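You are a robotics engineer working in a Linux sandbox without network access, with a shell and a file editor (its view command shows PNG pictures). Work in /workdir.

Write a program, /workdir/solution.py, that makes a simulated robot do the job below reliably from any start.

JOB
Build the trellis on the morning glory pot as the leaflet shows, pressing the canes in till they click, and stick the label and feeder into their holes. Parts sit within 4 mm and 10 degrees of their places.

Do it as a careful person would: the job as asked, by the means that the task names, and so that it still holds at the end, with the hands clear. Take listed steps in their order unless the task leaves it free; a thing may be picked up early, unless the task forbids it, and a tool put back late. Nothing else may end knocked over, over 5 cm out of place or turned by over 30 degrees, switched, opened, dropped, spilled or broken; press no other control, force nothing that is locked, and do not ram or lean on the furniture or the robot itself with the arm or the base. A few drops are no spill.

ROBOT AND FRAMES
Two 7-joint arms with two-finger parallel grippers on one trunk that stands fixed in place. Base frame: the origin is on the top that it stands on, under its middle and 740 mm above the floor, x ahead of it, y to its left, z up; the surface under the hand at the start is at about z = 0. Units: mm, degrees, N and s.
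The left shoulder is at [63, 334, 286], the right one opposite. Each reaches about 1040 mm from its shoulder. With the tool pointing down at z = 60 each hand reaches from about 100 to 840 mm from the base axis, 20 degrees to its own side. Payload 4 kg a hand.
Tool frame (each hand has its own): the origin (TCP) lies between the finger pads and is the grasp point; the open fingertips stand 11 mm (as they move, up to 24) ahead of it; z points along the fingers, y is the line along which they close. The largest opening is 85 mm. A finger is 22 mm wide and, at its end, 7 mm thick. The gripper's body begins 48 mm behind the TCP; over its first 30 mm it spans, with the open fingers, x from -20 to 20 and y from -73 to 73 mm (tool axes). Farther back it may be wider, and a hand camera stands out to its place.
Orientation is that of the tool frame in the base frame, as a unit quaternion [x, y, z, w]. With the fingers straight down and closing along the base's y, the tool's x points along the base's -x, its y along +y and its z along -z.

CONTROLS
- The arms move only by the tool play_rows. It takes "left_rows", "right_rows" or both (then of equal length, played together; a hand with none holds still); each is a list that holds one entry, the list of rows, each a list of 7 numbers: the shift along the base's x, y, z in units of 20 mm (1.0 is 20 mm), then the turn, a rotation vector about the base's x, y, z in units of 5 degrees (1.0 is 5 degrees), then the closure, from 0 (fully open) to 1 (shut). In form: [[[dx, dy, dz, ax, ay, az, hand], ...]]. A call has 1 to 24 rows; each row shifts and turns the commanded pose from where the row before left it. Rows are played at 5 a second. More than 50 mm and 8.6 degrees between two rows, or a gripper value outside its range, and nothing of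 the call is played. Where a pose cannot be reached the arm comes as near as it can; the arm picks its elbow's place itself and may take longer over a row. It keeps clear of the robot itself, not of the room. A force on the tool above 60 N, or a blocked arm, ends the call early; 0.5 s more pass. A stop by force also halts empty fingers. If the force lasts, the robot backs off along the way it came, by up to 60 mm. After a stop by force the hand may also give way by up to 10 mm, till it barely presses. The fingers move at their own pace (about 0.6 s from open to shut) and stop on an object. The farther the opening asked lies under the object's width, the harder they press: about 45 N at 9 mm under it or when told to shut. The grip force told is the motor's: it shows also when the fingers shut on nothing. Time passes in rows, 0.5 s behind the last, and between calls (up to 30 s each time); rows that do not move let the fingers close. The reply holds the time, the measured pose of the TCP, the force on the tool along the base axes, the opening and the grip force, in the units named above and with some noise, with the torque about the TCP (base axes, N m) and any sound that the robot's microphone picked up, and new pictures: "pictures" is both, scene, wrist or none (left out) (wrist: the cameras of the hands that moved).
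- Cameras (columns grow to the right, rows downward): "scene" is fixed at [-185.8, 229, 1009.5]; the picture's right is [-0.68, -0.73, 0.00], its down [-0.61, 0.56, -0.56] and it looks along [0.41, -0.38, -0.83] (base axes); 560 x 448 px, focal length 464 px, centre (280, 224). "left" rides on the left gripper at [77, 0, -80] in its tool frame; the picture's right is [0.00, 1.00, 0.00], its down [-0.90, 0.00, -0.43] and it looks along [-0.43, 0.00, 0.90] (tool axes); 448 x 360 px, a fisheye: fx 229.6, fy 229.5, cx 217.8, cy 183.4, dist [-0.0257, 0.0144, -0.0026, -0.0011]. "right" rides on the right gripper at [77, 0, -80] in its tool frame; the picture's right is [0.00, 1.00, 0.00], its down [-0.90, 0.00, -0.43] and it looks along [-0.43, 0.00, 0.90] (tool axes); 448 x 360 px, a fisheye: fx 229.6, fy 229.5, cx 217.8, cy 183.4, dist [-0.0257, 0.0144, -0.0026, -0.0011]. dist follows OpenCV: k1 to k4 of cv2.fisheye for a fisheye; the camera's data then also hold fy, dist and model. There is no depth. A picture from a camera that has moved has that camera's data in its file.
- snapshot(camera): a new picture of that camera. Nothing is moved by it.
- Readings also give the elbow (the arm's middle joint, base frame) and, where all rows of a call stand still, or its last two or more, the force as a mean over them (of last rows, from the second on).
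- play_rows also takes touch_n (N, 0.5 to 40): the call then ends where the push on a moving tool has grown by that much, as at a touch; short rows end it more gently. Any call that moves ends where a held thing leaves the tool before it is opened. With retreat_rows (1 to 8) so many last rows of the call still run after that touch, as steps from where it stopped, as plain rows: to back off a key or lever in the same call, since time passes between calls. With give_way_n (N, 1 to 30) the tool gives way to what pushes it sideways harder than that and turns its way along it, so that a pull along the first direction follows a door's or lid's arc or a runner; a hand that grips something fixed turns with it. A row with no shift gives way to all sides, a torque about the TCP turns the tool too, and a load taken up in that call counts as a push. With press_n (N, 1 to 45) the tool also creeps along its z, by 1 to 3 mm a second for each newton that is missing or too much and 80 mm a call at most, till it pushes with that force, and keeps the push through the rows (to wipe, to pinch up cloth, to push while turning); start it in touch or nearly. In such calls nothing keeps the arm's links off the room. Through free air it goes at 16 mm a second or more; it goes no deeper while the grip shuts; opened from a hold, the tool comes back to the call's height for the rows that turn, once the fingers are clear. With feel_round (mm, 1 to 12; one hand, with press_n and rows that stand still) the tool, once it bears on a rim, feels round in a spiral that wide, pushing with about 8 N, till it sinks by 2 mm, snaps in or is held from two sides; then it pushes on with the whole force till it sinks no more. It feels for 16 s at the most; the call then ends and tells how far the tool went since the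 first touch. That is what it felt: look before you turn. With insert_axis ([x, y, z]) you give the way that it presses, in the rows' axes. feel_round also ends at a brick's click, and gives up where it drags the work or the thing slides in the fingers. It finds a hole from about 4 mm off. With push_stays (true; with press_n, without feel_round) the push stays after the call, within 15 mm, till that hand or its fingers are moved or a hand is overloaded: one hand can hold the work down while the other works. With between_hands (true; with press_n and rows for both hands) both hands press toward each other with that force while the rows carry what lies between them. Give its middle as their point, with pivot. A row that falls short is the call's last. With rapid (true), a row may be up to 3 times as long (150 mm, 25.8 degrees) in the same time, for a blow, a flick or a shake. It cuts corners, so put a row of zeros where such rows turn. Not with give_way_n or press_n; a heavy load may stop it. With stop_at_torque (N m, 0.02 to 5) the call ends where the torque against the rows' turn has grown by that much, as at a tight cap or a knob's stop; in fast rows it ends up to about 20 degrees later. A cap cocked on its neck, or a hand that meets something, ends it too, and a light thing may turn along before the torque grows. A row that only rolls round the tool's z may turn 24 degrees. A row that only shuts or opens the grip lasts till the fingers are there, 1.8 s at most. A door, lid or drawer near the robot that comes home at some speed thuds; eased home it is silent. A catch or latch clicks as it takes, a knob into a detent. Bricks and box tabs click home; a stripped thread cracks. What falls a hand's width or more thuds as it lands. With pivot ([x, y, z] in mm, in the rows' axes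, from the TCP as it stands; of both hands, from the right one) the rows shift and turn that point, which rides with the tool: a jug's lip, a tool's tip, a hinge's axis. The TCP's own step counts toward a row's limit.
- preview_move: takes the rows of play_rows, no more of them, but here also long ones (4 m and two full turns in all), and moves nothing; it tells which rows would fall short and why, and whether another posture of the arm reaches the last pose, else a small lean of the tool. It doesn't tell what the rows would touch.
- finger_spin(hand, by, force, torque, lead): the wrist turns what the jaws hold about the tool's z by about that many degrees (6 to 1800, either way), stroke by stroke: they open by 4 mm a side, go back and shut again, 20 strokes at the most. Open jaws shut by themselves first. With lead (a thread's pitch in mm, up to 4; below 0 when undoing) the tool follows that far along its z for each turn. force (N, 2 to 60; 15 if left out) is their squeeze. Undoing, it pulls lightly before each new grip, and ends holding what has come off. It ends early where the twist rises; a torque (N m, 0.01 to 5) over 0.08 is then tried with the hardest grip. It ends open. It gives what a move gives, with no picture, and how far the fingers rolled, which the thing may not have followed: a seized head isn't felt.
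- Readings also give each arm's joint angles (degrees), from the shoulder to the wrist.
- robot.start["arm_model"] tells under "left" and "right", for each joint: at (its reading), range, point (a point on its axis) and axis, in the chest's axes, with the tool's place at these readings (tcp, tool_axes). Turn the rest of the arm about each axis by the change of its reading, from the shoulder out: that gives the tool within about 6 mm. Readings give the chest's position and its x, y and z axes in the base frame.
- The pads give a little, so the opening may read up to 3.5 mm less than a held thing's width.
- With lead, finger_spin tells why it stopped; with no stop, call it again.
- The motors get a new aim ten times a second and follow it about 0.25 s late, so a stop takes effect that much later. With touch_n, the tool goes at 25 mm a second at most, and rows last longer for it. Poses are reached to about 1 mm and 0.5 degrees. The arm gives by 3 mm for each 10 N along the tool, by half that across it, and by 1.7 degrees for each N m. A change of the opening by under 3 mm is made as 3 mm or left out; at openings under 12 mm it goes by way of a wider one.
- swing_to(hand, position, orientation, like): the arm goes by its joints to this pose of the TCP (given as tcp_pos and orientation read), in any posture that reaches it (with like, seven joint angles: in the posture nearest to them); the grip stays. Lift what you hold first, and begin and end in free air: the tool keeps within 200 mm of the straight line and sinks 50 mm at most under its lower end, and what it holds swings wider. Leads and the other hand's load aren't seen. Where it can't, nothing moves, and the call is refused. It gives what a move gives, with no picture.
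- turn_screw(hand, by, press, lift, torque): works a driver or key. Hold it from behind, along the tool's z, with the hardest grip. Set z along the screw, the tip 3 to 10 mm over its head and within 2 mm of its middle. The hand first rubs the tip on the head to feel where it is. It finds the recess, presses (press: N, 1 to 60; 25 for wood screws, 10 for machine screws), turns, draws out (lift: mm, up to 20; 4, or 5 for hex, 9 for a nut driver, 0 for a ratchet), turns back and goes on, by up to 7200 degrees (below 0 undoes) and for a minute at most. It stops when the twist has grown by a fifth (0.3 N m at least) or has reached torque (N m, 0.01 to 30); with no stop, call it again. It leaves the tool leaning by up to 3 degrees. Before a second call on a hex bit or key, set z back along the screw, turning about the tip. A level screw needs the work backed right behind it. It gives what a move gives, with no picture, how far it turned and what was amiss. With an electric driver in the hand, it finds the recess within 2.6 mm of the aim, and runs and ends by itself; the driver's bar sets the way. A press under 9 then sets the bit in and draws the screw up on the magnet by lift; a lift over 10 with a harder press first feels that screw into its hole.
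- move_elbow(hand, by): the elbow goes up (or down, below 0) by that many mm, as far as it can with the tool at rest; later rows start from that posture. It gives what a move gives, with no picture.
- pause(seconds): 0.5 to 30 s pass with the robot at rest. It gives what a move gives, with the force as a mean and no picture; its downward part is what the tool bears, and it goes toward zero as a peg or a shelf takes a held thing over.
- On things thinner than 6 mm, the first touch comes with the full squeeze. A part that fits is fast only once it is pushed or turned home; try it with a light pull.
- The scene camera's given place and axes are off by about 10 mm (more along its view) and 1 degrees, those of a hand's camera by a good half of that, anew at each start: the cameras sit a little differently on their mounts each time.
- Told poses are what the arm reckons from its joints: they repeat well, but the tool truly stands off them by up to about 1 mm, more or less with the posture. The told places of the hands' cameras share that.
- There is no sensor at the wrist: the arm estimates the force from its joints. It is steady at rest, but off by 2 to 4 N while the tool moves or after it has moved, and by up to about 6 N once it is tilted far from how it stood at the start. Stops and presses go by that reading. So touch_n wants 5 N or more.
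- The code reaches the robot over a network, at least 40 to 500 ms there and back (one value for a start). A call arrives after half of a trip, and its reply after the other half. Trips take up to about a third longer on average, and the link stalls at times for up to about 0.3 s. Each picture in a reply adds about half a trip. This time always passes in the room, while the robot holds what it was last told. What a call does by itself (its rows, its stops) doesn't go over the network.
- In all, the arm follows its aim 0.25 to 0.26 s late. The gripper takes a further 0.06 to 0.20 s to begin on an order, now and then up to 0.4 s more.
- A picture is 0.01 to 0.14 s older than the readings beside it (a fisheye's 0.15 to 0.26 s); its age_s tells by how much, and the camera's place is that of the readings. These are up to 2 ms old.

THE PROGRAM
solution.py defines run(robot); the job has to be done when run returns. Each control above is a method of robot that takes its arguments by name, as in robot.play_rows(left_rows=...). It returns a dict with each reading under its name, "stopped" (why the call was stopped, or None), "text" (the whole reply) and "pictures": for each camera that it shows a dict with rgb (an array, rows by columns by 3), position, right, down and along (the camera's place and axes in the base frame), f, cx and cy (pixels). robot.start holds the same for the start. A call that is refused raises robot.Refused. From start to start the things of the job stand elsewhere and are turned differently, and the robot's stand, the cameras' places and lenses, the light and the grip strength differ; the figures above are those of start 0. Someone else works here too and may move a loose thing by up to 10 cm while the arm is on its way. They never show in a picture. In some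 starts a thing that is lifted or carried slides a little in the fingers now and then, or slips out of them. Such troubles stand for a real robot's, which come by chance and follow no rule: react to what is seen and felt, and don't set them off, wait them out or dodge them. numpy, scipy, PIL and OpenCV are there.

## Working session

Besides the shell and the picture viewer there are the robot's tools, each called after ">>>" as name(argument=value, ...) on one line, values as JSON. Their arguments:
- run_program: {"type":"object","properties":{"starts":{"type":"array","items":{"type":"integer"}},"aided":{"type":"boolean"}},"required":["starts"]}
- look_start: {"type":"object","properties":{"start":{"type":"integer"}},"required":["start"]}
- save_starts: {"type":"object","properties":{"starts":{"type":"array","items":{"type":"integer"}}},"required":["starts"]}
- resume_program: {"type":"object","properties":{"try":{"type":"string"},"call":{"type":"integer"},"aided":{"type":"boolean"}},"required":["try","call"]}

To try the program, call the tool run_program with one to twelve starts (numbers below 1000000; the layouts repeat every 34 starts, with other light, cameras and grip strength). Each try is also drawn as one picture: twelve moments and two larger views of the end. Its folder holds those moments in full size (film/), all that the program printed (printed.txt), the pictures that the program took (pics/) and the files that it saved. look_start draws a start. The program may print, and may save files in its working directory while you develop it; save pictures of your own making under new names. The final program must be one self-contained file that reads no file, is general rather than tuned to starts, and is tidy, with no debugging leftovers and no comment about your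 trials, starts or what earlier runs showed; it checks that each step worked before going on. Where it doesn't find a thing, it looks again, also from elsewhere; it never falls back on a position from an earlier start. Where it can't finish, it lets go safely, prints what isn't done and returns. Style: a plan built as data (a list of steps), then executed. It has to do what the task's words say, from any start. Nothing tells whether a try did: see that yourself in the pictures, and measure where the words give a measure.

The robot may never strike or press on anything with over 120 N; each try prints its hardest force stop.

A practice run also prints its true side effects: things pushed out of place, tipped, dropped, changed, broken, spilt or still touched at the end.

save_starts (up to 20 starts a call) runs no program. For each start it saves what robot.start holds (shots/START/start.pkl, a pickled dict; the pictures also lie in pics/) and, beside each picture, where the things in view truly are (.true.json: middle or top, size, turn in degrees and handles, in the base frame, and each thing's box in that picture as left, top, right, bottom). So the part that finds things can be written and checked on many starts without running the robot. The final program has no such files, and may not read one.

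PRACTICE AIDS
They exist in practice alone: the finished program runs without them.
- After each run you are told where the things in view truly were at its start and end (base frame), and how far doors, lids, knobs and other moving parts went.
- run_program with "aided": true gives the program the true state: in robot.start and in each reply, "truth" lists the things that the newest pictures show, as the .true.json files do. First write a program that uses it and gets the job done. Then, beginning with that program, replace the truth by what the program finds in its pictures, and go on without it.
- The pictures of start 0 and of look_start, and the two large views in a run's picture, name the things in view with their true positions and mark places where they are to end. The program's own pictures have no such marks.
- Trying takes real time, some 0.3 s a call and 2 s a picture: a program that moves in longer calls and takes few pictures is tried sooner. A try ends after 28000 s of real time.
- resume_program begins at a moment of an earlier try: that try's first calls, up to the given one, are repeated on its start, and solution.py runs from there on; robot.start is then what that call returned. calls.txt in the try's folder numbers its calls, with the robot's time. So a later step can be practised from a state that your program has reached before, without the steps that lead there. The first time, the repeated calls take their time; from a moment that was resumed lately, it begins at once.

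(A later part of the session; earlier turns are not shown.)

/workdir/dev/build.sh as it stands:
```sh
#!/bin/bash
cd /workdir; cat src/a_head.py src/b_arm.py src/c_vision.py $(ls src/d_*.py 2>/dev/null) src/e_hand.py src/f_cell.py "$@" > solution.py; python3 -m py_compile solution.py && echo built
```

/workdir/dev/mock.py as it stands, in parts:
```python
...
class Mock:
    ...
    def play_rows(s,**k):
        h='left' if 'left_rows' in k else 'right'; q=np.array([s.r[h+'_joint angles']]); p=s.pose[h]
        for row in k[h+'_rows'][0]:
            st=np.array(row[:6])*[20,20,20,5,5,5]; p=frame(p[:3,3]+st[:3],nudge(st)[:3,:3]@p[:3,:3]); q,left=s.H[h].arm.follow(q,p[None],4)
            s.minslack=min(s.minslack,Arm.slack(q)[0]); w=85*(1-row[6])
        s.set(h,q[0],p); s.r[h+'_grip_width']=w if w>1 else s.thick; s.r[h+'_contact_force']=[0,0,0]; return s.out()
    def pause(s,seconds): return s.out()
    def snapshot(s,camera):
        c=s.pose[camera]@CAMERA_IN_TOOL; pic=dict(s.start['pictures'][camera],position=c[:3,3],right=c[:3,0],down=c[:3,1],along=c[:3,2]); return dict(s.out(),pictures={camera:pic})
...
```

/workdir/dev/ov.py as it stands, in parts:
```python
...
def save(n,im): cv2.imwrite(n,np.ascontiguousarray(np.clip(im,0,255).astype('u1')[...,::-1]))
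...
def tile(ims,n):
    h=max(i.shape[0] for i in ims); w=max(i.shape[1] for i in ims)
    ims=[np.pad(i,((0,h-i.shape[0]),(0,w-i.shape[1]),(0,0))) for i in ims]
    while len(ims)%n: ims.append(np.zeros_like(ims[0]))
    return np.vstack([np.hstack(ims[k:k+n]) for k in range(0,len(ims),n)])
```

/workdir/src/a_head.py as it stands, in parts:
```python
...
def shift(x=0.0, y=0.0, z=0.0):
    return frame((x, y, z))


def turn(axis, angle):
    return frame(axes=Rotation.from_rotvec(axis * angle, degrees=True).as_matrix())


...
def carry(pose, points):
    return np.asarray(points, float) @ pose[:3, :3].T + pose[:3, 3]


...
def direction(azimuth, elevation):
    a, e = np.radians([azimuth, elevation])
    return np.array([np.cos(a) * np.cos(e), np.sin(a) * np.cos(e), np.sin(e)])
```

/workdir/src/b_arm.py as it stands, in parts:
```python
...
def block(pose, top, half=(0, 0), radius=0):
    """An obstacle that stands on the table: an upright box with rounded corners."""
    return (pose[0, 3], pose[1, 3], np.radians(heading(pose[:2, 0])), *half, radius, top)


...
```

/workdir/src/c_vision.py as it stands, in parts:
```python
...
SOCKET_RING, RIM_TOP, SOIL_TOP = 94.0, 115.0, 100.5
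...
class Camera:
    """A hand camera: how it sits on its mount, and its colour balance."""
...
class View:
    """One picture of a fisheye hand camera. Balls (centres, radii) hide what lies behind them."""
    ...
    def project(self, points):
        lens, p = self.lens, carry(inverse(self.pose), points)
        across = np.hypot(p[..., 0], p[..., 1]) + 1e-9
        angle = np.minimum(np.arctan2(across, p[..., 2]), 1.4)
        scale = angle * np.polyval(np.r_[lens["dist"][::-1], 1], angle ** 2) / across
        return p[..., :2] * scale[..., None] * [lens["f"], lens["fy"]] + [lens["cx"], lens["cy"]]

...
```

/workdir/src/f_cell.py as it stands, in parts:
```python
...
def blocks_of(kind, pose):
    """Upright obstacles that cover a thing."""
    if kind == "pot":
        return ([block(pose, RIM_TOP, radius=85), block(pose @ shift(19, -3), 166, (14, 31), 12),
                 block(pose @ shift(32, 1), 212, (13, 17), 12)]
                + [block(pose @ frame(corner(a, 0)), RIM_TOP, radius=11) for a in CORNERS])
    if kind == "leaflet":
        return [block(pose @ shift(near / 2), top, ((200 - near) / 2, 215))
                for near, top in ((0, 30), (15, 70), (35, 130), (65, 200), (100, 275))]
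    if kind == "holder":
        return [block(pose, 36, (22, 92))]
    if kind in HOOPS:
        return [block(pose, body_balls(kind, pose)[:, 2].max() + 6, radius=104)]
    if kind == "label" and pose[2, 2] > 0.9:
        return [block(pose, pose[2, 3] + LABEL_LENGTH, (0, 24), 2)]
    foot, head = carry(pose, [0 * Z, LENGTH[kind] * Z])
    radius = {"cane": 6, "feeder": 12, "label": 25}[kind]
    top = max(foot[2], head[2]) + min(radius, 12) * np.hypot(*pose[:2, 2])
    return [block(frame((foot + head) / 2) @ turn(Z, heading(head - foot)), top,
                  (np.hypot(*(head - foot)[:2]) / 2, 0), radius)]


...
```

View /workdir/runs/008_start5/film.png

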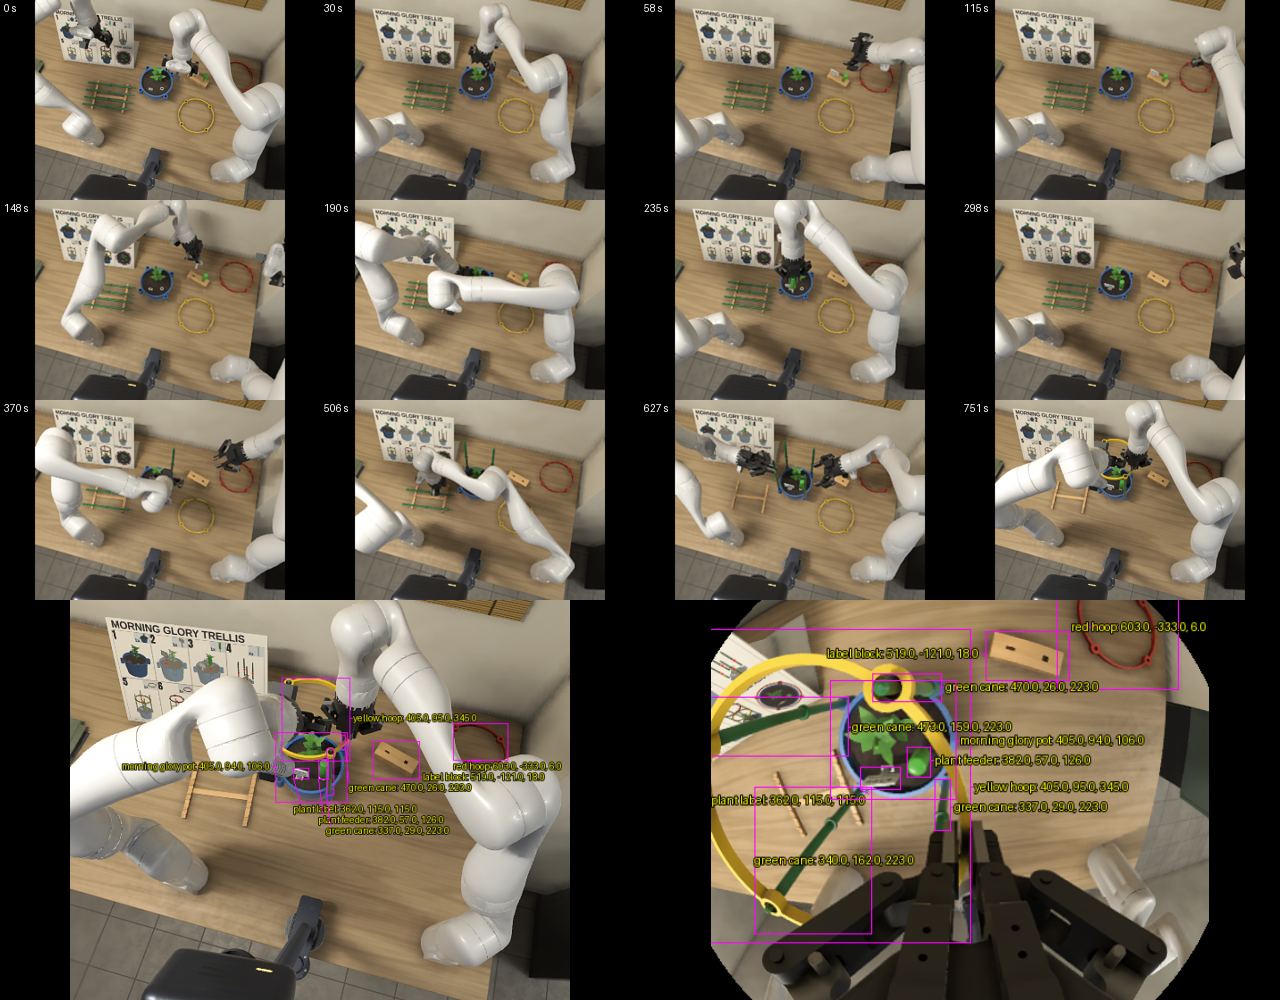

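```bash
cd /workdir; sed -n '231,400p' runs/008_start5/printed.txt | cut -c1-200 | grep -v "fit.* pot " | head -120; python3 - <<'EOF'
import pickle
d=pickle.load(open('runs/008_start5/log.pkl','rb'))
for n,c,p,T in d['log']:
    print(n,c,[(a['centre'],a['yaw']) for a in T if 'pot' in a['name']])
EOF
```

```text
   #167 t355.7 play_ r {'touch_n': 8.0} p[475.5, 6.9, 286.1] F[-1.0, 1.9, 7.2] w10.8/46.0 
   #168 t357.0 play_ r  p[475.4, 7.0, 286.0] F[-1.6, 2.0, 12.5] w10.8/45.5 
   #169 t358.2 play_ r  p[475.4, 7.2, 286.0] F[-1.8, 1.6, 14.5] w10.8/45.9 
   #170 t359.5 play_ r  p[475.6, 6.9, 285.9] F[-1.6, 0.4, 19.1] w10.8/45.7 
   #171 t360.8 play_ r  p[475.7, 7.3, 285.8] F[-1.6, 0.1, 21.2] w10.8/45.7 
   #172 t362.0 play_ r  p[474.9, 7.2, 284.9] F[-3.0, -0.9, 24.6] w10.8/45.4 ['heard: snap']
   #173 t362.9 play_ r  p[474.7, 7.4, 285.0] F[-1.8, 2.1, 1.3] w10.8/45.5 
   #174 t364.0 play_ r  p[474.9, 6.8, 284.2] F[-1.3, 1.1, -1.1] w22.4/0.1 
   #175 t365.6 play_ r  p[491.2, -58.5, 308.0] F[-2.0, 2.6, -1.8] w22.4/0.0 
   #177 snap left
  fit84 check_seated cane n1 sup 0.98 v57 moved [-0.07  0.04 -0.   -0.01 -0.04 -0.  ] at [470.    26.99 222.5 ] err [ 0.    0.99 -0.5 ] yaw -76.7/116.0 tilt 0.0/0
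=== step 4 at call 177: press cane 2 into its socket
   #183 snap left
   #184 t383.4 play_ l  p[329.5, 316.0, 186.5] F[0.4, -0.4, 2.3] w28.4/0.0 
   #186 t393.5 play_ l {'touch_n': 8.0} p[368.2, 282.6, 83.5] F[0.9, 1.4, 2.0] w28.4/0.1 
   #188 snap left
  fit85 refine cane n2 sup 0.99 v168 moved [-0.14 -0.23 -0.23  0.01  0.19  0.  ] at [361.65 340.94  16.2 ] err [-0.35  1.94 -0.8 ] yaw 97.1/7.0 tilt 89.9/90
  fit86 refine cane n2 sup 0.81 v139 moved [0.   0.34 1.24 0.01 0.15 0.  ] at [361.59 341.95  16.25] err [-0.41  2.95 -0.75] yaw -82.6/7.0 tilt 89.8/90
   #189 t396.0 play_ l  p[369.3, 282.6, 69.8] F[0.6, -0.1, 2.6] w28.4/0.2 
   #190 t398.2 play_ l {'touch_n': 8.0} p[368.9, 283.1, 34.6] F[1.1, 0.9, 2.8] w28.4/0.0 
   #191 t399.3 play_ l  p[369.0, 283.1, 34.7] F[1.3, 1.0, 2.9] w10.3/45.9 
   #192 t401.2 play_ l  p[369.1, 282.9, 75.2] F[0.4, 1.9, 0.2] w10.3/46.3 
   #193 t402.6 play_ l  p[369.3, 283.6, 155.0] F[-0.3, 2.5, 0.1] w10.3/45.9 
   #197 t412.8 play_ l {'touch_n': 8.0} p[469.5, 177.1, 328.8] F[0.3, 2.9, 4.7] w10.3/46.0 
   #198 t414.1 play_ r  p[389.5, -330.4, 540.1] F[-1.1, 0.7, -0.9] w85.1/0.1 
   #203 snap right
   #210 snap right
  fit88 measure cane n2 sup 0.89 v110 moved [-9.11  0.84  3.88 -0.04  2.65  0.  ] at [473.39 156.51 274.39] err [-0.61 -1.49  2.39] yaw 103.2/-62.0 tilt 2.7/3
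   #211 t449.9 play_ l  p[469.5, 176.3, 322.4] F[0.7, 3.1, 3.9] w10.3/46.0 
   #212 t451.2 play_ l  p[470.0, 175.8, 313.0] F[-0.7, 2.8, 4.3] w10.3/45.5 
   #214 t454.9 play_ l {'touch_n': 8.0} p[469.1, 175.6, 281.3] F[1.7, 3.0, 4.3] w10.3/45.3 ["stopped in row 8 (left hand): the force on the tool changed by as much as was asked; the commanded pose now
   #215 t456.1 play_ l  p[469.3, 175.7, 281.2] F[1.2, 3.6, 8.3] w10.3/46.0 
   #216 t457.4 play_ l  p[469.1, 175.7, 281.0] F[0.6, 4.4, 13.2] w10.3/46.3 
   #217 t458.7 play_ l  p[469.2, 175.6, 279.9] F[0.0, 5.4, 16.9] w10.3/46.2 ['heard: snap']
   #218 t459.5 play_ l  p[469.2, 175.6, 279.9] F[0.6, 3.9, 6.4] w10.3/45.7 
   #219 t461.0 play_ l  p[469.5, 175.9, 279.0] F[0.9, 3.4, 3.8] w22.0/0.0 
   #220 t462.7 play_ l  p[453.3, 246.5, 282.4] F[0.4, 1.6, 2.4] w22.0/0.0 
   #222 snap right
  fit89 check_seated cane n1 sup 0.96 v44 moved [ 0.1   0.07 -0.   -0.23  0.25 -0.  ] at [472.07 158.26 223.16] err [-0.93 -0.74  0.16] yaw 103.5/-62.0 tilt 0.3/0
=== step 5 at call 222: press cane 3 into its socket
   #231 snap left
   #234 t493.4 play_ r  p[390.1, -330.5, 539.5] F[-1.0, -0.3, 0.4] w27.5/0.1 
   #239 t506.3 play_ r {'touch_n': 8.0} p[325.0, 275.6, 83.8] F[1.0, 0.9, -0.8] w27.5/0.1 
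   #241 snap right
  fit90 refine cane n2 sup 0.98 v165 moved [ 0.29 -0.24 -0.07  0.1   0.13 -0.  ] at [317.56 334.22  16.92] err [-0.44  0.22 -0.08] yaw 97.4/7.0 tilt 89.9/90
  fit91 refine cane n2 sup 0.81 v136 moved [-0.56  0.36  0.35  0.03  0.09  0.  ] at [317.33 334.47  16.  ] err [-0.67  0.47 -1.  ] yaw -82.8/7.0 tilt 89.9/90
   #242 t508.8 play_ r  p[325.1, 276.0, 69.3] F[-0.8, -0.2, 0.7] w27.5/0.1 
   #243 t511.1 play_ r {'touch_n': 8.0} p[325.0, 276.1, 34.5] F[-1.3, -0.6, -0.6] w27.5/0.0 
   #244 t512.1 play_ r  p[325.0, 276.2, 34.9] F[-0.9, -0.7, -1.2] w10.8/45.9 
   #245 t514.0 play_ r  p[324.9, 276.3, 75.6] F[-0.1, 0.2, -1.2] w10.8/46.4 
   #246 t515.5 play_ r  p[324.4, 276.4, 155.0] F[1.4, 1.7, -1.6] w10.8/45.8 
   #250 t526.6 play_ r {'touch_n': 8.0} p[345.1, 12.3, 328.8] F[-1.3, 3.8, -2.6] w10.8/45.6 
   #251 t528.9 play_ l  p[224.8, 615.6, 540.3] F[3.2, -0.3, 0.8] w85.1/0.0 
   #256 snap left
   #261 snap left
  fit93 measure cane n2 sup 0.93 v114 moved [-0.61  2.36  2.09  0.5  -0.37  0.  ] at [336.65  29.78 272.27] err [-0.35  1.78  1.27] yaw -61.5/130.0 tilt 0.5/0
   #262 t554.9 play_ r  p[346.9, 12.7, 323.2] F[-2.0, 4.8, -3.2] w10.3/46.4 
   #263 t556.2 play_ r  p[346.7, 12.6, 313.4] F[-2.2, 3.6, -2.9] w10.3/45.4 
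   #265 t559.9 play_ r {'touch_n': 8.0} p[346.3, 12.7, 280.9] F[-1.6, 5.8, -1.9] w10.3/45.6 ["stopped in row 8 (right hand): the force on the tool changed by as much as was asked; the commanded pose n
   #266 t561.2 play_ r  p[346.2, 12.6, 280.8] F[-1.4, 5.4, 2.1] w10.3/45.7 
   #267 t562.5 play_ r  p[346.0, 12.5, 280.7] F[-1.1, 4.6, 6.4] w10.3/45.7 
   #268 t563.7 play_ r  p[346.5, 12.5, 280.6] F[-1.0, 3.3, 10.7] w10.3/45.6 
   #269 t565.0 play_ r  p[345.7, 13.1, 280.7] F[-1.3, 2.3, 14.9] w10.3/45.3 
   #270 t566.2 play_ r  p[345.9, 13.1, 280.5] F[-0.6, 3.2, 17.5] w10.3/45.8 
   #271 t567.5 play_ r  p[345.6, 13.5, 279.4] F[-1.1, 2.8, 20.2] w10.8/45.6 ['heard: snap']
   #272 t568.5 play_ r  p[345.7, 13.5, 279.4] F[-2.0, 6.6, -0.5] w10.3/45.5 
   #273 t569.8 play_ r  p[345.9, 12.6, 278.4] F[-1.1, 3.5, -3.3] w22.0/0.2 
   #274 t571.4 play_ r  p[379.3, -48.4, 278.9] F[-0.9, 5.4, -3.8] w22.0/0.2 
   #276 snap left
  fit94 check_seated cane n1 sup 0.98 v56 moved [ 0.09 -0.08  0.    0.54 -0.6   0.  ] at [335.6   31.05 222.82] err [-1.4   2.05 -0.18] yaw -61.5/131.0 tilt 0.8/0
=== step 6 at call 276: press cane 4 into its socket
   #283 snap left
   #284 t590.1 play_ l  p[331.8, 279.5, 186.5] F[0.3, 0.5, 0.6] w27.5/0.1 
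   #287 t602.7 play_ l {'touch_n': 8.0} p[243.4, 266.9, 82.8] F[1.0, 0.5, 3.0] w27.5/0.2 
   #289 snap left
  fit95 refine cane n2 sup 0.98 v155 moved [ 0.01 -0.51  0.11 -0.04  0.18 -0.  ] at [230.74 324.11  16.97] err [-0.26  1.11 -0.03] yaw 97.3/-173.0 tilt 89.8/90
  fit96 refine cane n2 sup 0.81 v130 moved [-0.66 -0.15  0.54 -0.22  0.34  0.  ] at [230.61 324.74  16.68] err [-0.39  1.74 -0.32] yaw -83.4/-173.0 tilt 89.7/90
   #290 t605.3 play_ l  p[243.6, 266.9, 69.0] F[1.7, 0.9, 2.7] w27.5/0.1 
   #291 t607.3 play_ l {'touch_n': 8.0} p[243.5, 266.7, 33.5] F[-0.3, 0.3, 2.8] w27.5/0.1 
   #292 t608.6 play_ l  p[243.9, 266.8, 34.0] F[-0.9, 0.3, 1.6] w10.8/46.4 
   #293 t610.5 play_ l  p[243.9, 266.9, 73.9] F[0.0, 1.1, -0.2] w10.8/45.6 
   #294 t611.9 play_ l  p[243.7, 267.2, 154.5] F[1.3, 1.1, 0.3] w10.8/45.8 
   #296 t619.6 play_ l {'touch_n': 8.0} p[343.3, 180.8, 328.4] F[-0.3, 4.0, 3.9] w10.8/45.9 
   #297 t621.1 play_ r  p[389.5, -330.1, 540.2] F[0.5, 2.4, 0.3] w84.7/0.0 
   #301 snap right
   #308 snap right
  fit98 measure cane n2 sup 0.94 v110 moved [ 0.31  0.63  2.46  0.19  0.19 -0.  ] at [340.98 163.97 272.5 ] err [-0.02 -1.03  0.5 ] yaw 103.4/-87.0 tilt 0.3/0
   #309 t647.1 play_ l  p[341.7, 178.0, 322.0] F[-0.4, 4.2, 3.1] w10.8/45.8 
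   #310 t648.4 play_ l  p[342.4, 178.5, 312.7] F[-1.0, 3.3, 3.6] w10.8/46.4 
   #312 t652.1 play_ l {'touch_n': 8.0} p[341.9, 178.1, 280.5] F[-0.1, 2.2, 6.5] w10.8/45.9 ["stopped in row 8 (left hand): the force on the tool changed by as much as was asked; the commanded pose no
   #313 t653.3 play_ l  p[341.6, 178.1, 280.4] F[0.1, 2.9, 11.3] w10.8/46.4 
   #314 t654.6 play_ l  p[341.5, 178.1, 280.2] F[0.2, 4.0, 16.7] w10.8/45.9 
   #315 t655.9 play_ l  p[342.1, 178.4, 279.1] F[1.0, 6.1, 19.3] w10.8/46.0 ['heard: snap']
   #316 t656.7 play_ l  p[342.1, 178.5, 279.1] F[0.9, 2.9, 7.6] w10.8/46.0 
   #317 t657.8 play_ l  p[341.9, 178.3, 278.3] F[0.4, 2.4, 4.0] w22.0/0.1 
   #318 t659.5 play_ l  p[350.6, 250.8, 278.5] F[-0.3, 2.4, 3.9] w22.0/0.0 
   #320 snap right
  fit99 check_seated cane n1 sup 0.95 v35 moved [-0.3  -0.1  -0.    1.02  0.31 -0.  ] at [342.48 162.34 222.37] err [ 2.48  0.34 -0.63] yaw 103.5/-86.0 tilt 1.1/0
=== step 7 at call 320: slide the yellow hoop down to the collars
   #330 snap right
   #331 t684.7 play_ r  p[284.4, -108.3, 168.6] F[-1.3, 0.2, 1.9] w24.4/0.1 
   #333 t690.9 play_ r {'touch_n': 8.0} p[406.8, -165.4, 75.5] F[-0.1, 1.3, -1.4] w24.4/0.0 
   #335 snap right
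  fit100 refine yellow n2 sup 0.95 v286 moved [-0.15  0.26  0.01 -0.05  0.07  0.02] at [ 313.15 -156.35    6.05] err [-0.85 -1.35  0.05] yaw 1.7/2.0 tilt 0.2/0
   #336 t693.4 play_ r  p[406.9, -165.4, 61.3] F[0.4, 1.6, -0.1] w24.4/0.1 
   #337 t695.6 play_ r {'touch_n': 8.0} p[406.7, -165.6, 25.4] F[1.9, 1.1, -0.6] w24.4/0.0 
   #338 t696.9 play_ r  p[406.5, -165.2, 26.1] F[1.3, 1.4, 1.3] w7.3/45.7 
   #339 t698.8 play_ r  p[406.8, -165.2, 65.9] F[-0.4, -0.2, -1.7] w7.3/45.2 
   #340 t700.4 play_ r  p[406.7, -164.9, 146.4] F[-0.3, 0.5, -0.7] w7.3/44.9 
   #345 t714.6 play_ r {'touch_n': 8.0} p[390.5, 0.5, 404.2] F[-1.9, 0.4, -2.1] w7.3/45.1 
   #346 t716.0 play_ l  p[224.9, 615.6, 540.3] F[2.2, 1.5, 1.0] w85.1/0.0 
   #349 snap left
   #355 snap left
   #357 snap right
  fit102 measure tips n3 sup 0.71 v303 moved [-0.47  0.29 -1.29 -0.    0.    0.1 ] at [404.97  94.51 104.71] err [-0.03  0.51 -1.29] yaw -1.5/-91.0 tilt 0.0/0
  fit102 measure yellow n3 sup 0.78 v314 moved [ 1.07  4.24 -0.56  0.34 -0.3  -2.15] at [409.05  92.11 383.76] err [ 0.05  0.11 -0.24] yaw -93.8/-94.0 tilt 0.5/0
   #358 t745.9 play_ r  p[390.4, 1.9, 398.7] F[-0.7, 2.6, -1.1] w7.3/45.5 
   #359 t747.2 play_ r  p[390.0, 2.1, 389.1] F[-1.3, 0.6, 0.5] w7.3/45.5 
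   #361 t750.6 play_ r {'touch_n': 8.0} p[390.5, 2.0, 361.2] F[-0.9, 0.9, 0.1] w7.3/45.4 ["stopped in row 8 (right hand): the force on the tool changed by as much as was asked; the commanded pose now 
Traceback (most recent call last):
8 right [([405.0, 90.0, 106.0], -90.0)]
13 right [([405.0, 90.0, 106.0], -90.0)]
17 right [([405.0, 90.0, 106.0], -90.0)]
23 right [([405.0, 90.0, 106.0], -90.0)]
29 left [([405.0, 90.0, 106.0], -90.0)]
33 left [([405.0, 90.0, 106.0], -90.0)]
37 left [([405.0, 90.0, 106.0], -90.0)]
41 left [([405.0, 90.0, 106.0], -90.0)]
48 right [([405.0, 90.0, 106.0], -90.0)]
57 left [([405.0, 90.0, 106.0], -90.0)]
70 right [([405.0, 90.0, 106.0], -90.0)]
74 right [([405.0, 90.0, 106.0], -90.0)]
76 left [([405.0, 90.0, 106.0], -90.0)]
87 right [([405.0, 90.0, 106.0], -90.0)]
92 right [([405.0, 90.0, 106.0], -90.0)]
97 right [([405.0, 90.0, 106.0], -90.0)]
109 left [([405.0, 90.0, 106.0], -90.0)]
116 left [([405.0, 90.0, 106.0], -90.0)]
118 right [([405.0, 90.0, 106.0], -90.0)]
129 left [([405.0, 94.0, 106.0], -92.0)]
135 left [([405.0, 94.0, 106.0], -92.0)]
144 right [([405.0, 94.0, 106.0], -92.0)]
158 left [([405.0, 94.0, 106.0], -92.0)]
163 left [([405.0, 94.0, 106.0], -92.0)]
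177 left [([405.0, 94.0, 106.0], -92.0)]
183 left [([405.0, 94.0, 106.0], -92.0)]
188 left [([405.0, 94.0, 106.0], -92.0)]
203 right [([405.0, 94.0, 106.0], -92.0)]
210 right [([405.0, 94.0, 106.0], -92.0)]
222 right [([405.0, 94.0, 106.0], -92.0)]
231 left [([405.0, 94.0, 106.0], -92.0)]
241 right [([405.0, 94.0, 106.0], -92.0)]
256 left [([405.0, 94.0, 106.0], -92.0)]
261 left [([405.0, 94.0, 106.0], -92.0)]
276 left [([405.0, 94.0, 106.0], -92.0)]
283 left [([405.0, 94.0, 106.0], -92.0)]
289 left [([405.0, 94.0, 106.0], -92.0)]
301 right [([405.0, 94.0, 106.0], -92.0)]
308 right [([405.0, 94.0, 106.0], -92.0)]
320 right [([405.0, 94.0, 106.0], -91.0)]
330 right [([405.0, 94.0, 106.0], -91.0)]
335 right [([405.0, 94.0, 106.0], -91.0)]
349 left [([405.0, 94.0, 106.0], -91.0)]
355 left [([405.0, 94.0, 106.0], -91.0)]
357 right [([405.0, 94.0, 106.0], -91.0)]
```

```bash
cd /workdir; python3 - <<'EOF'
exec(open('dev/ov.py').read())
d=pickle.load(open('runs/008_start5/log.pkl','rb'))
P={n:p for n,c,p,T in d['log']}
ims=[cv2.resize(P[n]['rgb'][20:300,70:370],None,fx=2,fy=2,interpolation=cv2.INTER_CUBIC) for n in (109,116,118,129)]
save('v/a.png',tile(ims,2))
EOF
grep -n "" runs/008_start5/calls.txt | sed -n 118,130p | cut -c1-250
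```

```text
118:118 264.4 s snapshot
119:119 267.3 s play_rows
120:120 268.6 s play_rows
121:121 269.8 s pause
122:122 272.0 s play_rows
123:123 273.3 s play_rows
124:124 274.6 s play_rows
125:125 275.4 s play_rows
126:126 276.5 s play_rows
127:127 278.2 s play_rows
128:128 279.3 s pause
129:129 279.5 s snapshot
130:130 281.9 s swing_to
```

View /workdir/v/a.png

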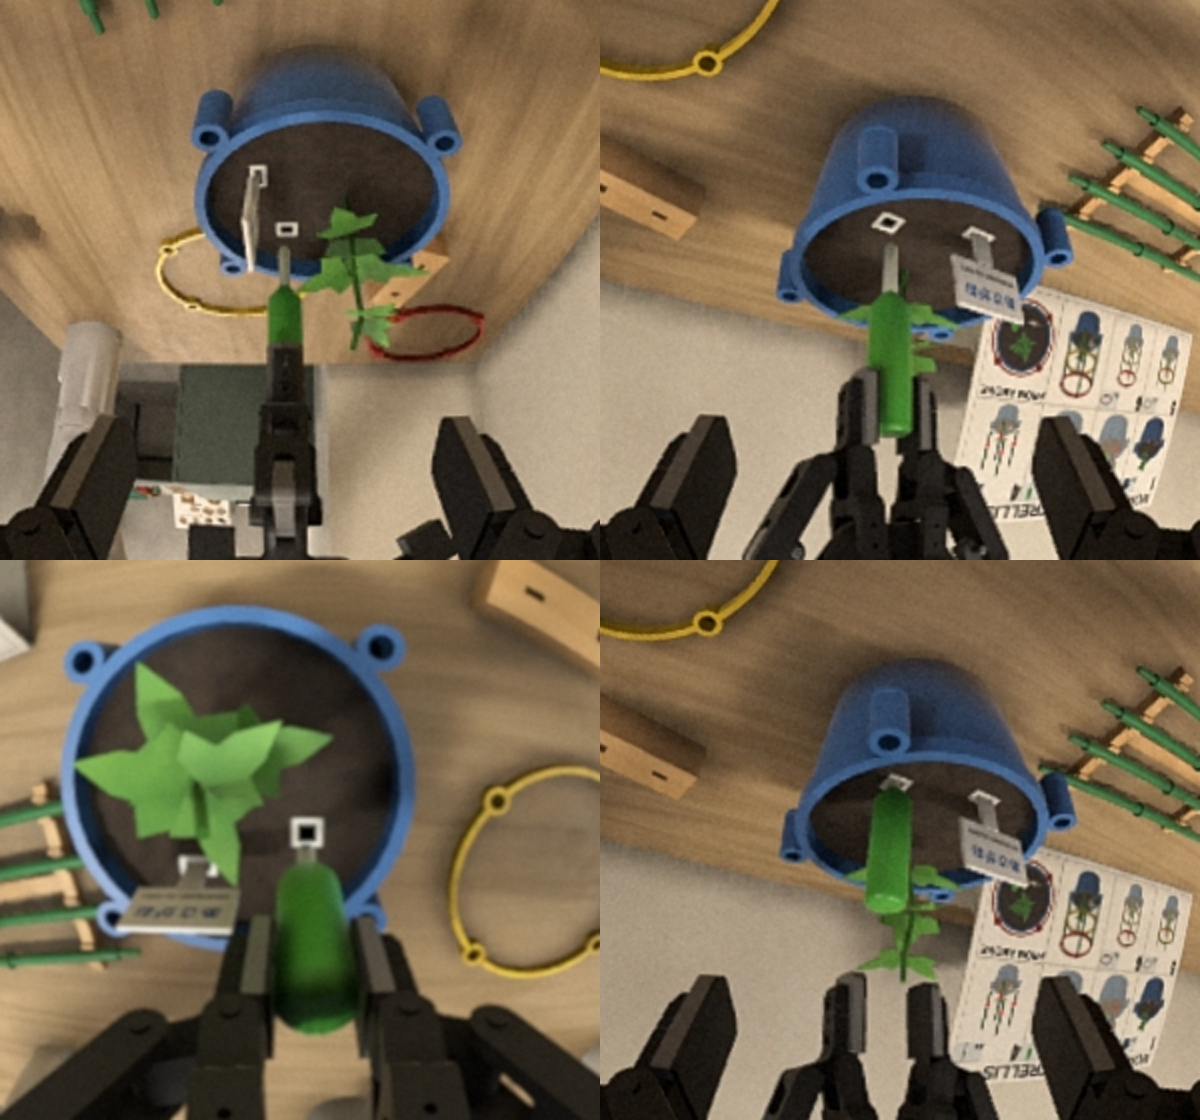

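```bash
cd /workdir; cat > solution.py <<'EOF'
def run(robot):
    def T(tag):
        r=robot.snapshot(camera='left')
        print(tag,r['right_tcp_pos'],r['right_contact_force'],r['right_grip_width'],[(a['name'][-6:],a['centre'],a['yaw'],a['tilt']) for a in r['truth'] if a['name'][-3:] in('pot','der','bel')])
    T('start')
    for w in (26,30,34,38):
        robot.play_rows(right_rows=[[[0,0,0,0,0,0,1-w/85]]]); T(w)
    for k in range(5):
        robot.play_rows(right_rows=[[[0,0,0.5,0,0,0,1-38/85]]]); T('up')
EOF
```

```text
(no output)
```

>>> resume_program(try="008_start5", call=125, aided=true)

```text
start 5: the program crashed; ended at 276 s after 1 calls; force stops 0; side effects: mg feeder is still touched; picture: runs/009_start5/film.png
truly, at the start (base frame, mm): yellow hoop middle [314.0, -155.0, 6.0], turned 2.0 degrees; red hoop middle [603.0, -333.0, 6.0], turned -93.0 degrees; plant label middle [529.0, -92.0, 51.0], turned -107.0 degrees; plant feeder middle [510.0, -151.0, 62.0], turned -107.0 degrees; green cane middle [233.0, 323.0, 17.0], turned -173.0 degrees; green cane middle [275.0, 328.0, 17.0], turned 7.0 degrees; green cane middle [319.0, 334.0, 17.0], turned 7.0 degrees; green cane middle [362.0, 340.0, 17.0], turned 7.0 degrees; morning glory pot middle [405.0, 90.0, 106.0], turned -90.0 degrees; trellis leaflet middle [568.0, 474.0, 133.0], turned -83.0 degrees; label block middle [520.0, -120.0, 18.0], turned -107.0 degrees; cane rest middle [298.0, 329.0, 8.0], turned -83.0 degrees
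truly, at the end (base frame, mm): yellow hoop middle [314.0, -155.0, 6.0], turned 2.0 degrees; red hoop middle [603.0, -333.0, 6.0], turned -93.0 degrees; plant label middle [362.0, 110.0, 115.0], turned -90.0 degrees; plant feeder middle [381.0, 54.0, 126.0], turned -44.0 degrees; green cane middle [233.0, 323.0, 17.0], turned -173.0 degrees; green cane middle [275.0, 328.0, 17.0], turned 7.0 degrees; green cane middle [319.0, 334.0, 17.0], turned 7.0 degrees; green cane middle [362.0, 340.0, 17.0], turned 7.0 degrees; morning glory pot middle [405.0, 90.0, 106.0], turned -90.0 degrees; label block middle [519.0, -121.0, 18.0], turned -107.0 degrees; cane rest middle [298.0, 329.0, 8.0], turned -83.0 degrees
Traceback (most recent call last):
  File "solution.py", line 5, in run
    T('start')
    ~^^^^^^^^^
  File "solution.py", line 4, in T
    print(tag,r['right_tcp_pos'],r['right_contact_force'],r['right_grip_width'],[(a['name'][-6:],a['centre'],a['yaw'],a['tilt']) for a in r['truth'] if a['name'][-3:] in('pot','der','bel')])
              ~^^^^^^^^^^^^^^^^^
KeyError: 'right_tcp_pos'
```

```bash
cd /workdir; cat > solution.py <<'EOF'
def run(robot):
    def T(tag,r):
        print(tag,r['right_tcp_pos'],r['right_contact_force'],r['right_grip_width'],[(a['name'][-6:],a['centre'],a['yaw'],a['tilt']) for a in robot.snapshot(camera='left')['truth'] if a['name'][-3:] in('pot','der','bel')])
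    for w in (30,34,38):
        T(w,robot.play_rows(right_rows=[[[0,0,0,0,0,0,1-w/85]]]))
    for k in range(5):
        T('up',robot.play_rows(right_rows=[[[0,0,0.5,0,0,0,1-38/85]]]))
EOF
```

```text
(no output)
```

>>> resume_program(try="008_start5", call=125, aided=true)

```text
start 5: the program ran to its end; ended at 285 s after 16 calls; force stops 0; side effects: none; picture: runs/010_start5/film.png
truly, at the start (base frame, mm): yellow hoop middle [314.0, -155.0, 6.0], turned 2.0 degrees; red hoop middle [603.0, -333.0, 6.0], turned -93.0 degrees; plant label middle [529.0, -92.0, 51.0], turned -107.0 degrees; plant feeder middle [510.0, -151.0, 62.0], turned -107.0 degrees; green cane middle [233.0, 323.0, 17.0], turned -173.0 degrees; green cane middle [275.0, 328.0, 17.0], turned 7.0 degrees; green cane middle [319.0, 334.0, 17.0], turned 7.0 degrees; green cane middle [362.0, 340.0, 17.0], turned 7.0 degrees; morning glory pot middle [405.0, 90.0, 106.0], turned -90.0 degrees; trellis leaflet middle [568.0, 474.0, 133.0], turned -83.0 degrees; label block middle [520.0, -120.0, 18.0], turned -107.0 degrees; cane rest middle [298.0, 329.0, 8.0], turned -83.0 degrees
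truly, at the end (base frame, mm): yellow hoop middle [314.0, -155.0, 6.0], turned 2.0 degrees; red hoop middle [603.0, -333.0, 6.0], turned -93.0 degrees; plant label middle [363.0, 118.0, 115.0], turned -92.0 degrees; plant feeder middle [381.0, 59.0, 126.0], turned -47.0 degrees; green cane middle [233.0, 323.0, 17.0], turned -173.0 degrees; green cane middle [275.0, 328.0, 17.0], turned 7.0 degrees; green cane middle [319.0, 334.0, 17.0], turned 7.0 degrees; green cane middle [362.0, 340.0, 17.0], turned 7.0 degrees; morning glory pot middle [405.0, 96.0, 106.0], turned -92.0 degrees; label block middle [519.0, -121.0, 18.0], turned -107.0 degrees; cane rest middle [298.0, 329.0, 8.0], turned -83.0 degrees
30 [382.3, 52.6, 175.7] [-1.0, -2.6, 0.7] 29.9 [(' label', [362.0, 113.0, 115.0], -91.0, 3), ('feeder', [382.0, 55.0, 126.0], -45.0, 3), ('ry pot', [405.0, 92.0, 106.0], -91.0, 0)]
34 [382.2, 52.8, 175.5] [-0.3, -2.5, 0.5] 33.7 [(' label', [362.0, 115.0, 115.0], -91.0, 3), ('feeder', [382.0, 59.0, 126.0], -46.0, 2), ('ry pot', [405.0, 94.0, 106.0], -91.0, 0)]
38 [381.9, 53.0, 175.9] [-2.6, -3.0, 1.1] 38.5 [(' label', [362.0, 118.0, 115.0], -92.0, 3), ('feeder', [381.0, 59.0, 126.0], -47.0, 4), ('ry pot', [405.0, 96.0, 106.0], -92.0, 0)]
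up [382.4, 53.5, 186.4] [-1.0, -0.5, -0.8] 38.5 [(' label', [363.0, 118.0, 115.0], -92.0, 2), ('feeder', [381.0, 59.0, 126.0], -47.0, 4), ('ry pot', [405.0, 96.0, 106.0], -92.0, 0)]
up [382.1, 53.3, 196.0] [-0.9, 0.0, 0.2] 38.5 [(' label', [363.0, 118.0, 115.0], -92.0, 2), ('feeder', [381.0, 59.0, 126.0], -47.0, 4), ('ry pot', [405.0, 96.0, 106.0], -92.0, 0)]
up [382.3, 53.2, 206.0] [-0.1, 0.9, 1.0] 38.5 [(' label', [363.0, 118.0, 115.0], -92.0, 2), ('feeder', [381.0, 59.0, 126.0], -47.0, 4), ('ry pot', [405.0, 96.0, 106.0], -92.0, 0)]
up [382.0, 53.1, 216.2] [-2.4, 0.9, 1.0] 38.5 [(' label', [363.0, 118.0, 115.0], -92.0, 2), ('feeder', [381.0, 59.0, 126.0], -47.0, 4), ('ry pot', [405.0, 96.0, 106.0], -92.0, 0)]
up [382.6, 53.5, 226.3] [-0.8, -0.1, -0.5] 38.5 [(' label', [363.0, 118.0, 115.0], -92.0, 2), ('feeder', [381.0, 59.0, 126.0], -47.0, 4), ('ry pot', [405.0, 96.0, 106.0], -92.0, 0)]
```

```bash
cd /workdir; dev/build.sh src/g_job.py; export OMP_NUM_THREADS=1; cat > dev/hull.py <<'EOF'
exec(open('dev/ov.py').read())
d=pickle.load(open('runs/008_start5/log.pkl','rb'))
P={n:p for n,c,p,T in d['log']}
V=[]
for n,name,vs,gs in d['fits'][:2]:
    for k,m in vs:
        cam=Camera(); cam.mount=m; v=View(P[k],cam,(np.array([[0,0,-999.]]),np.array([1.]))); V.append((v,gs[0][2]))
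g=np.mgrid[-45:90:1.5,-65:66:1.5,116:220:1.5]; pts=np.moveaxis(g,0,-1).reshape(-1,3)
cnt=np.zeros(len(pts))
ims=[]
for v,pot in V:
    r,gg,b=cv2.split(v.rgb); m=((gg>r*1.08)&(gg>b*1.25)).astype('u1'); m=cv2.dilate(m,np.ones((3,3)))
    px=np.round(v.project(carry(pot,pts))).astype(int); cnt+=m[px[:,1].clip(0,359),px[:,0].clip(0,447)]
    c=v.project(carry(pot,[[20,0,160]]))[0].astype(int); ims.append(cv2.resize(v.rgb[c[1]-60:c[1]+60,c[0]-60:c[0]+60],None,fx=2.5,fy=2.5,interpolation=cv2.INTER_CUBIC))
H=(cnt>=8).reshape(g.shape[1:])
top=np.where(H,g[2],100).max(2)
def show(a):
    im=cv2.applyColorMap(np.uint8((a-100)*2.1),cv2.COLORMAP_JET)[...,::-1]; return cv2.resize(im,(300,300),interpolation=cv2.INTER_NEAREST)
ims+=[show(top),show(np.where(H,g[2],999).min(2)%899),show(100+120*H.any(1).T[::-1]),show(100+120*H.any(0).T[::-1])]
save('v/a.png',tile(ims,4))
Q=pts[cnt>=8]
for z in range(116,220,10):
    q=Q[(Q[:,2]>=z)&(Q[:,2]<z+10)]
    if len(q): print(z,q.min(0)[:2],q.max(0)[:2],'extremes',[q[np.argmax(q@direction(a,0))][:2].round().tolist() for a in (135,180,225,270)])
EOF
python3 dev/hull.py
```

```text
built
116 [  7.5 -18.5] [39.  23.5] extremes [[10.0, 24.0], [8.0, -12.0], [9.0, -17.0], [10.0, -18.0]]
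126 [ -4.5 -36.5] [40.5 34. ] extremes [[6.0, 34.0], [-4.0, 4.0], [3.0, -24.0], [30.0, -36.0]]
136 [ -6. -44.] [40.5 37. ] extremes [[3.0, 34.0], [-6.0, 4.0], [4.0, -24.0], [27.0, -44.0]]
146 [ -3. -38.] [46.5 26.5] extremes [[4.0, 22.0], [-3.0, 2.0], [9.0, -26.0], [26.0, -38.0]]
156 [ -9. -17.] [54. 28.] extremes [[-3.0, 13.0], [-9.0, -4.0], [0.0, -14.0], [10.0, -17.0]]
166 [-10.5 -18.5] [57. 28.] extremes [[-9.0, 1.0], [-10.0, -12.0], [-10.0, -12.0], [9.0, -18.0]]
176 [  6. -11.] [51.  20.5] extremes [[12.0, 4.0], [6.0, -10.0], [6.0, -11.0], [6.0, -11.0]]
186 [  9.  -21.5] [40.5 26.5] extremes [[9.0, 13.0], [9.0, 8.0], [15.0, -18.0], [28.0, -22.0]]
196 [  9.  -24.5] [37.5 28. ] extremes [[9.0, 13.0], [9.0, 13.0], [20.0, -17.0], [34.0, -24.0]]
206 [13.5 -9.5] [24.  1.] extremes [[15.0, -5.0], [14.0, -6.0], [14.0, -10.0], [14.0, -10.0]]
```

View /workdir/v/a.png

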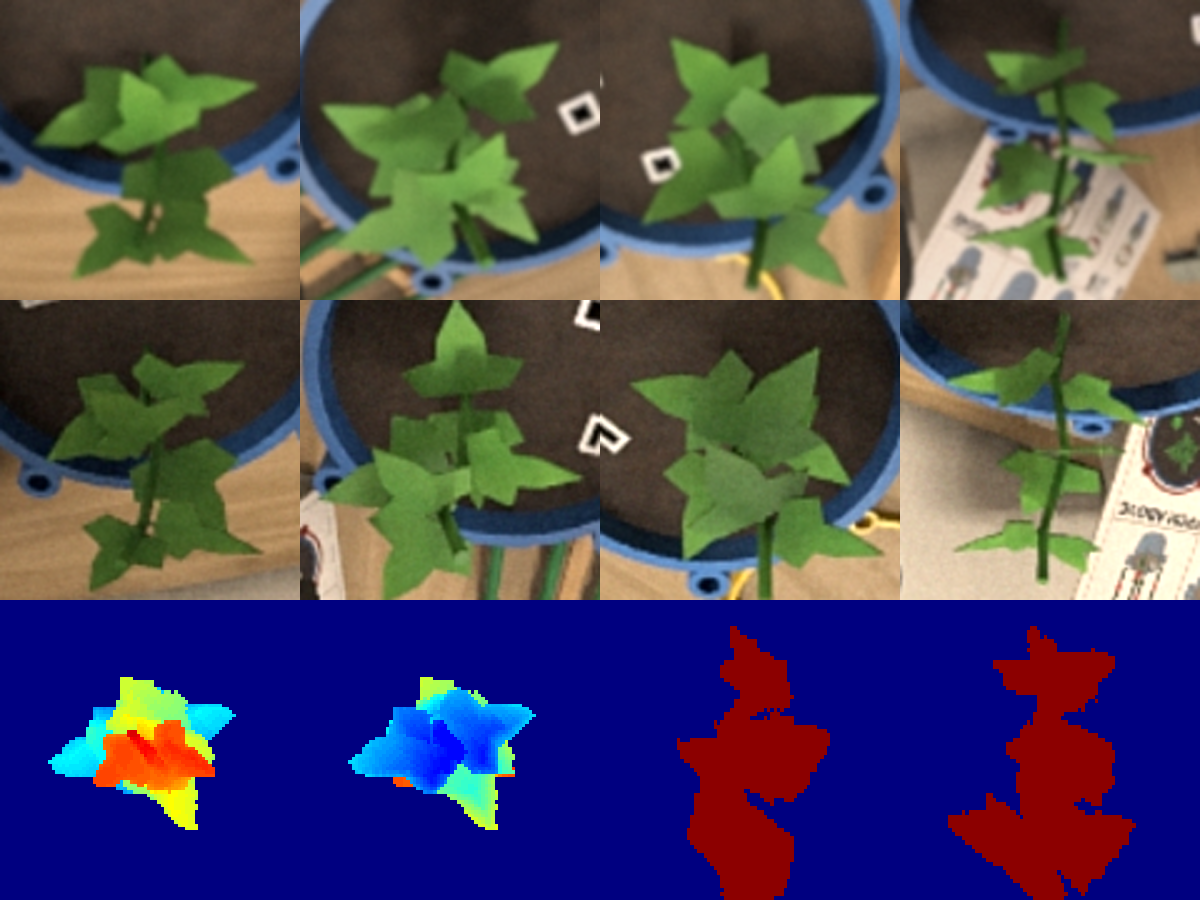

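```bash
cd /workdir; python3 - <<'EOF'
p='src/f_cell.py'; s=open(p).read()
s=s.replace('''[block(pose, RIM_TOP, radius=85), block(pose @ shift(19, -3), 166, (14, 31), 12),
                 block(pose @ shift(32, 1), 212, (13, 17), 12)]''','''[block(pose, RIM_TOP, radius=85), block(pose @ shift(19, -3), 152, (14, 31), 12),
                 block(pose @ shift(23, 4.5) @ turn(Z, 27), 180, (33, 12), 7), block(pose @ shift(25, 1), 212, (7, 18), 12)]''')
open(p,'w').write(s)
EOF
cat > solution.py <<'EOF'
import cv2,numpy as np
def run(robot):
    k=[0]
    def T(tag,r,pic=False):
        s=robot.snapshot(camera='left')
        print(tag,r['right_tcp_pos'],r['right_orientation'],r['right_contact_force'],r['right_wrist_torque'],r['right_grip_width'],[(a['name'][-6:],a['centre'],a['yaw'],a['tilt']) for a in s['truth'] if a['name'][-6:] in('ry pot','w hoop')],r['stopped'])
        if pic:
            cv2.imwrite(f'l{k[0]}.png',s['pictures']['left']['rgb'][...,::-1]);cv2.imwrite(f'r{k[0]}.png',robot.snapshot(camera='right')['pictures']['right']['rgb'][...,::-1]); k[0]+=1
    T('0',robot.pause(seconds=0.5),1)
    for i in range(6):
        T('down',robot.play_rows(right_rows=[[[0,0,-0.1,0,0,0,1]]]),i in(2,5))
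EOF
```

```text
(no output)
```

>>> resume_program(try="008_start5", call=361, aided=true)

```text
start 5: the program ran to its end; ended at 755 s after 17 calls; force stops 0; side effects: mg low is still touched; picture: runs/011_start5/film.png
truly, at the start (base frame, mm): yellow hoop middle [314.0, -155.0, 6.0], turned 2.0 degrees; red hoop middle [603.0, -333.0, 6.0], turned -93.0 degrees; plant label middle [529.0, -92.0, 51.0], turned -107.0 degrees; plant feeder middle [510.0, -151.0, 62.0], turned -107.0 degrees; green cane middle [233.0, 323.0, 17.0], turned -173.0 degrees; green cane middle [275.0, 328.0, 17.0], turned 7.0 degrees; green cane middle [319.0, 334.0, 17.0], turned 7.0 degrees; green cane middle [362.0, 340.0, 17.0], turned 7.0 degrees; morning glory pot middle [405.0, 90.0, 106.0], turned -90.0 degrees; trellis leaflet middle [568.0, 474.0, 133.0], turned -83.0 degrees; label block middle [520.0, -120.0, 18.0], turned -107.0 degrees; cane rest middle [298.0, 329.0, 8.0], turned -83.0 degrees
truly, at the end (base frame, mm): yellow hoop middle [406.0, 94.0, 336.0], turned -92.0 degrees; red hoop middle [603.0, -333.0, 6.0], turned -93.0 degrees; plant label middle [362.0, 115.0, 115.0], turned -92.0 degrees; plant feeder middle [382.0, 57.0, 126.0], turned -47.0 degrees; green cane middle [341.0, 162.0, 224.0], turned -101.0 degrees; green cane middle [469.0, 26.0, 223.0], turned 116.0 degrees; green cane middle [337.0, 30.0, 223.0], turned 132.0 degrees; green cane middle [600.0, -84.0, 9.0], turned 18.0 degrees; morning glory pot middle [405.0, 94.0, 106.0], turned -92.0 degrees; label block middle [520.0, -121.0, 18.0], turned -107.0 degrees
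0 [390.9, 2.0, 350.1] [0.998, -0.057, -0.001, -0.008] [0.6, 3.2, 2.2] [-0.15, -0.74, -0.22] 7.7 [('w hoop', [405.0, 94.0, 336.0], -92.0, 4), ('ry pot', [405.0, 94.0, 106.0], -92.0, 0)] None
down [390.8, 2.0, 349.9] [0.998, -0.057, -0.002, -0.009] [0.8, 2.9, 5.0] [-0.13, -0.58, -0.19] 7.7 [('w hoop', [405.0, 94.0, 336.0], -92.0, 4), ('ry pot', [405.0, 94.0, 106.0], -92.0, 0)] None
down [390.8, 1.9, 349.6] [0.998, -0.057, -0.005, -0.01] [1.0, 2.4, 8.0] [-0.07, -0.41, -0.19] 7.7 [('w hoop', [405.0, 94.0, 336.0], -92.0, 4), ('ry pot', [405.0, 94.0, 106.0], -92.0, 0)] None
down [390.8, 1.9, 347.8] [0.998, -0.055, -0.006, -0.01] [1.3, 0.9, 10.1] [-0.05, -0.25, 0.0] 7.7 [('w hoop', [405.0, 94.0, 336.0], -92.0, 5), ('ry pot', [405.0, 94.0, 106.0], -92.0, 0)] None
down [390.6, 2.2, 345.8] [0.998, -0.055, -0.007, -0.01] [0.4, -0.2, 10.8] [0.27, -0.19, 0.13] 7.7 [('w hoop', [406.0, 94.0, 336.0], -92.0, 7), ('ry pot', [405.0, 94.0, 106.0], -92.0, 0)] None
down [390.6, 2.1, 344.4] [0.998, -0.055, -0.007, -0.011] [0.0, -0.9, 11.9] [0.36, -0.16, 0.14] 7.9 [('w hoop', [406.0, 94.0, 336.0], -92.0, 8), ('ry pot', [405.0, 94.0, 106.0], -92.0, 0)] None
down [390.5, 2.1, 343.1] [0.998, -0.054, -0.007, -0.011] [0.3, -0.5, 11.9] [0.29, -0.22, 0.43] 7.9 [('w hoop', [406.0, 94.0, 336.0], -92.0, 9), ('ry pot', [405.0, 94.0, 106.0], -92.0, 0)] None
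```

```bash
cd /workdir; ls runs runs/011_start5; cat runs/011_start5/printed.txt | head -20 | cut -c1-250; head -5 runs/011_start5/calls.txt; grep -c . runs/011_start5/calls.txt
```

```text
runs:
003_start5
004_start5
005_start20
005_start5
006_start5
007_start5
008_start5
009_start5
010_start5
011_start5

runs/011_start5:
calls.txt
film
film.png
l0.png
l1.png
l2.png
pics
printed.txt
r0.png
r1.png
r2.png
solution.py
0 [390.9, 2.0, 350.1] [0.998, -0.057, -0.001, -0.008] [0.6, 3.2, 2.2] [-0.15, -0.74, -0.22] 7.7 [('w hoop', [405.0, 94.0, 336.0], -92.0, 4), ('ry pot', [405.0, 94.0, 106.0], -92.0, 0)] None
down [390.8, 2.0, 349.9] [0.998, -0.057, -0.002, -0.009] [0.8, 2.9, 5.0] [-0.13, -0.58, -0.19] 7.7 [('w hoop', [405.0, 94.0, 336.0], -92.0, 4), ('ry pot', [405.0, 94.0, 106.0], -92.0, 0)] None
down [390.8, 1.9, 349.6] [0.998, -0.057, -0.005, -0.01] [1.0, 2.4, 8.0] [-0.07, -0.41, -0.19] 7.7 [('w hoop', [405.0, 94.0, 336.0], -92.0, 4), ('ry pot', [405.0, 94.0, 106.0], -92.0, 0)] None
down [390.8, 1.9, 347.8] [0.998, -0.055, -0.006, -0.01] [1.3, 0.9, 10.1] [-0.05, -0.25, 0.0] 7.7 [('w hoop', [405.0, 94.0, 336.0], -92.0, 5), ('ry pot', [405.0, 94.0, 106.0], -92.0, 0)] None
down [390.6, 2.2, 345.8] [0.998, -0.055, -0.007, -0.01] [0.4, -0.2, 10.8] [0.27, -0.19, 0.13] 7.7 [('w hoop', [406.0, 94.0, 336.0], -92.0, 7), ('ry pot', [405.0, 94.0, 106.0], -92.0, 0)] None
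down [390.6, 2.1, 344.4] [0.998, -0.055, -0.007, -0.011] [0.0, -0.9, 11.9] [0.36, -0.16, 0.14] 7.9 [('w hoop', [406.0, 94.0, 336.0], -92.0, 8), ('ry pot', [405.0, 94.0, 106.0], -92.0, 0)] None
down [390.5, 2.1, 343.1] [0.998, -0.054, -0.007, -0.011] [0.3, -0.5, 11.9] [0.29, -0.22, 0.43] 7.9 [('w hoop', [406.0, 94.0, 336.0], -92.0, 9), ('ry pot', [405.0, 94.0, 106.0], -92.0, 0)] None
1 4.2 s swing_to
2 6.3 s swing_to
3 8.5 s swing_to
4 10.6 s swing_to
5 12.8 s swing_to
378
```

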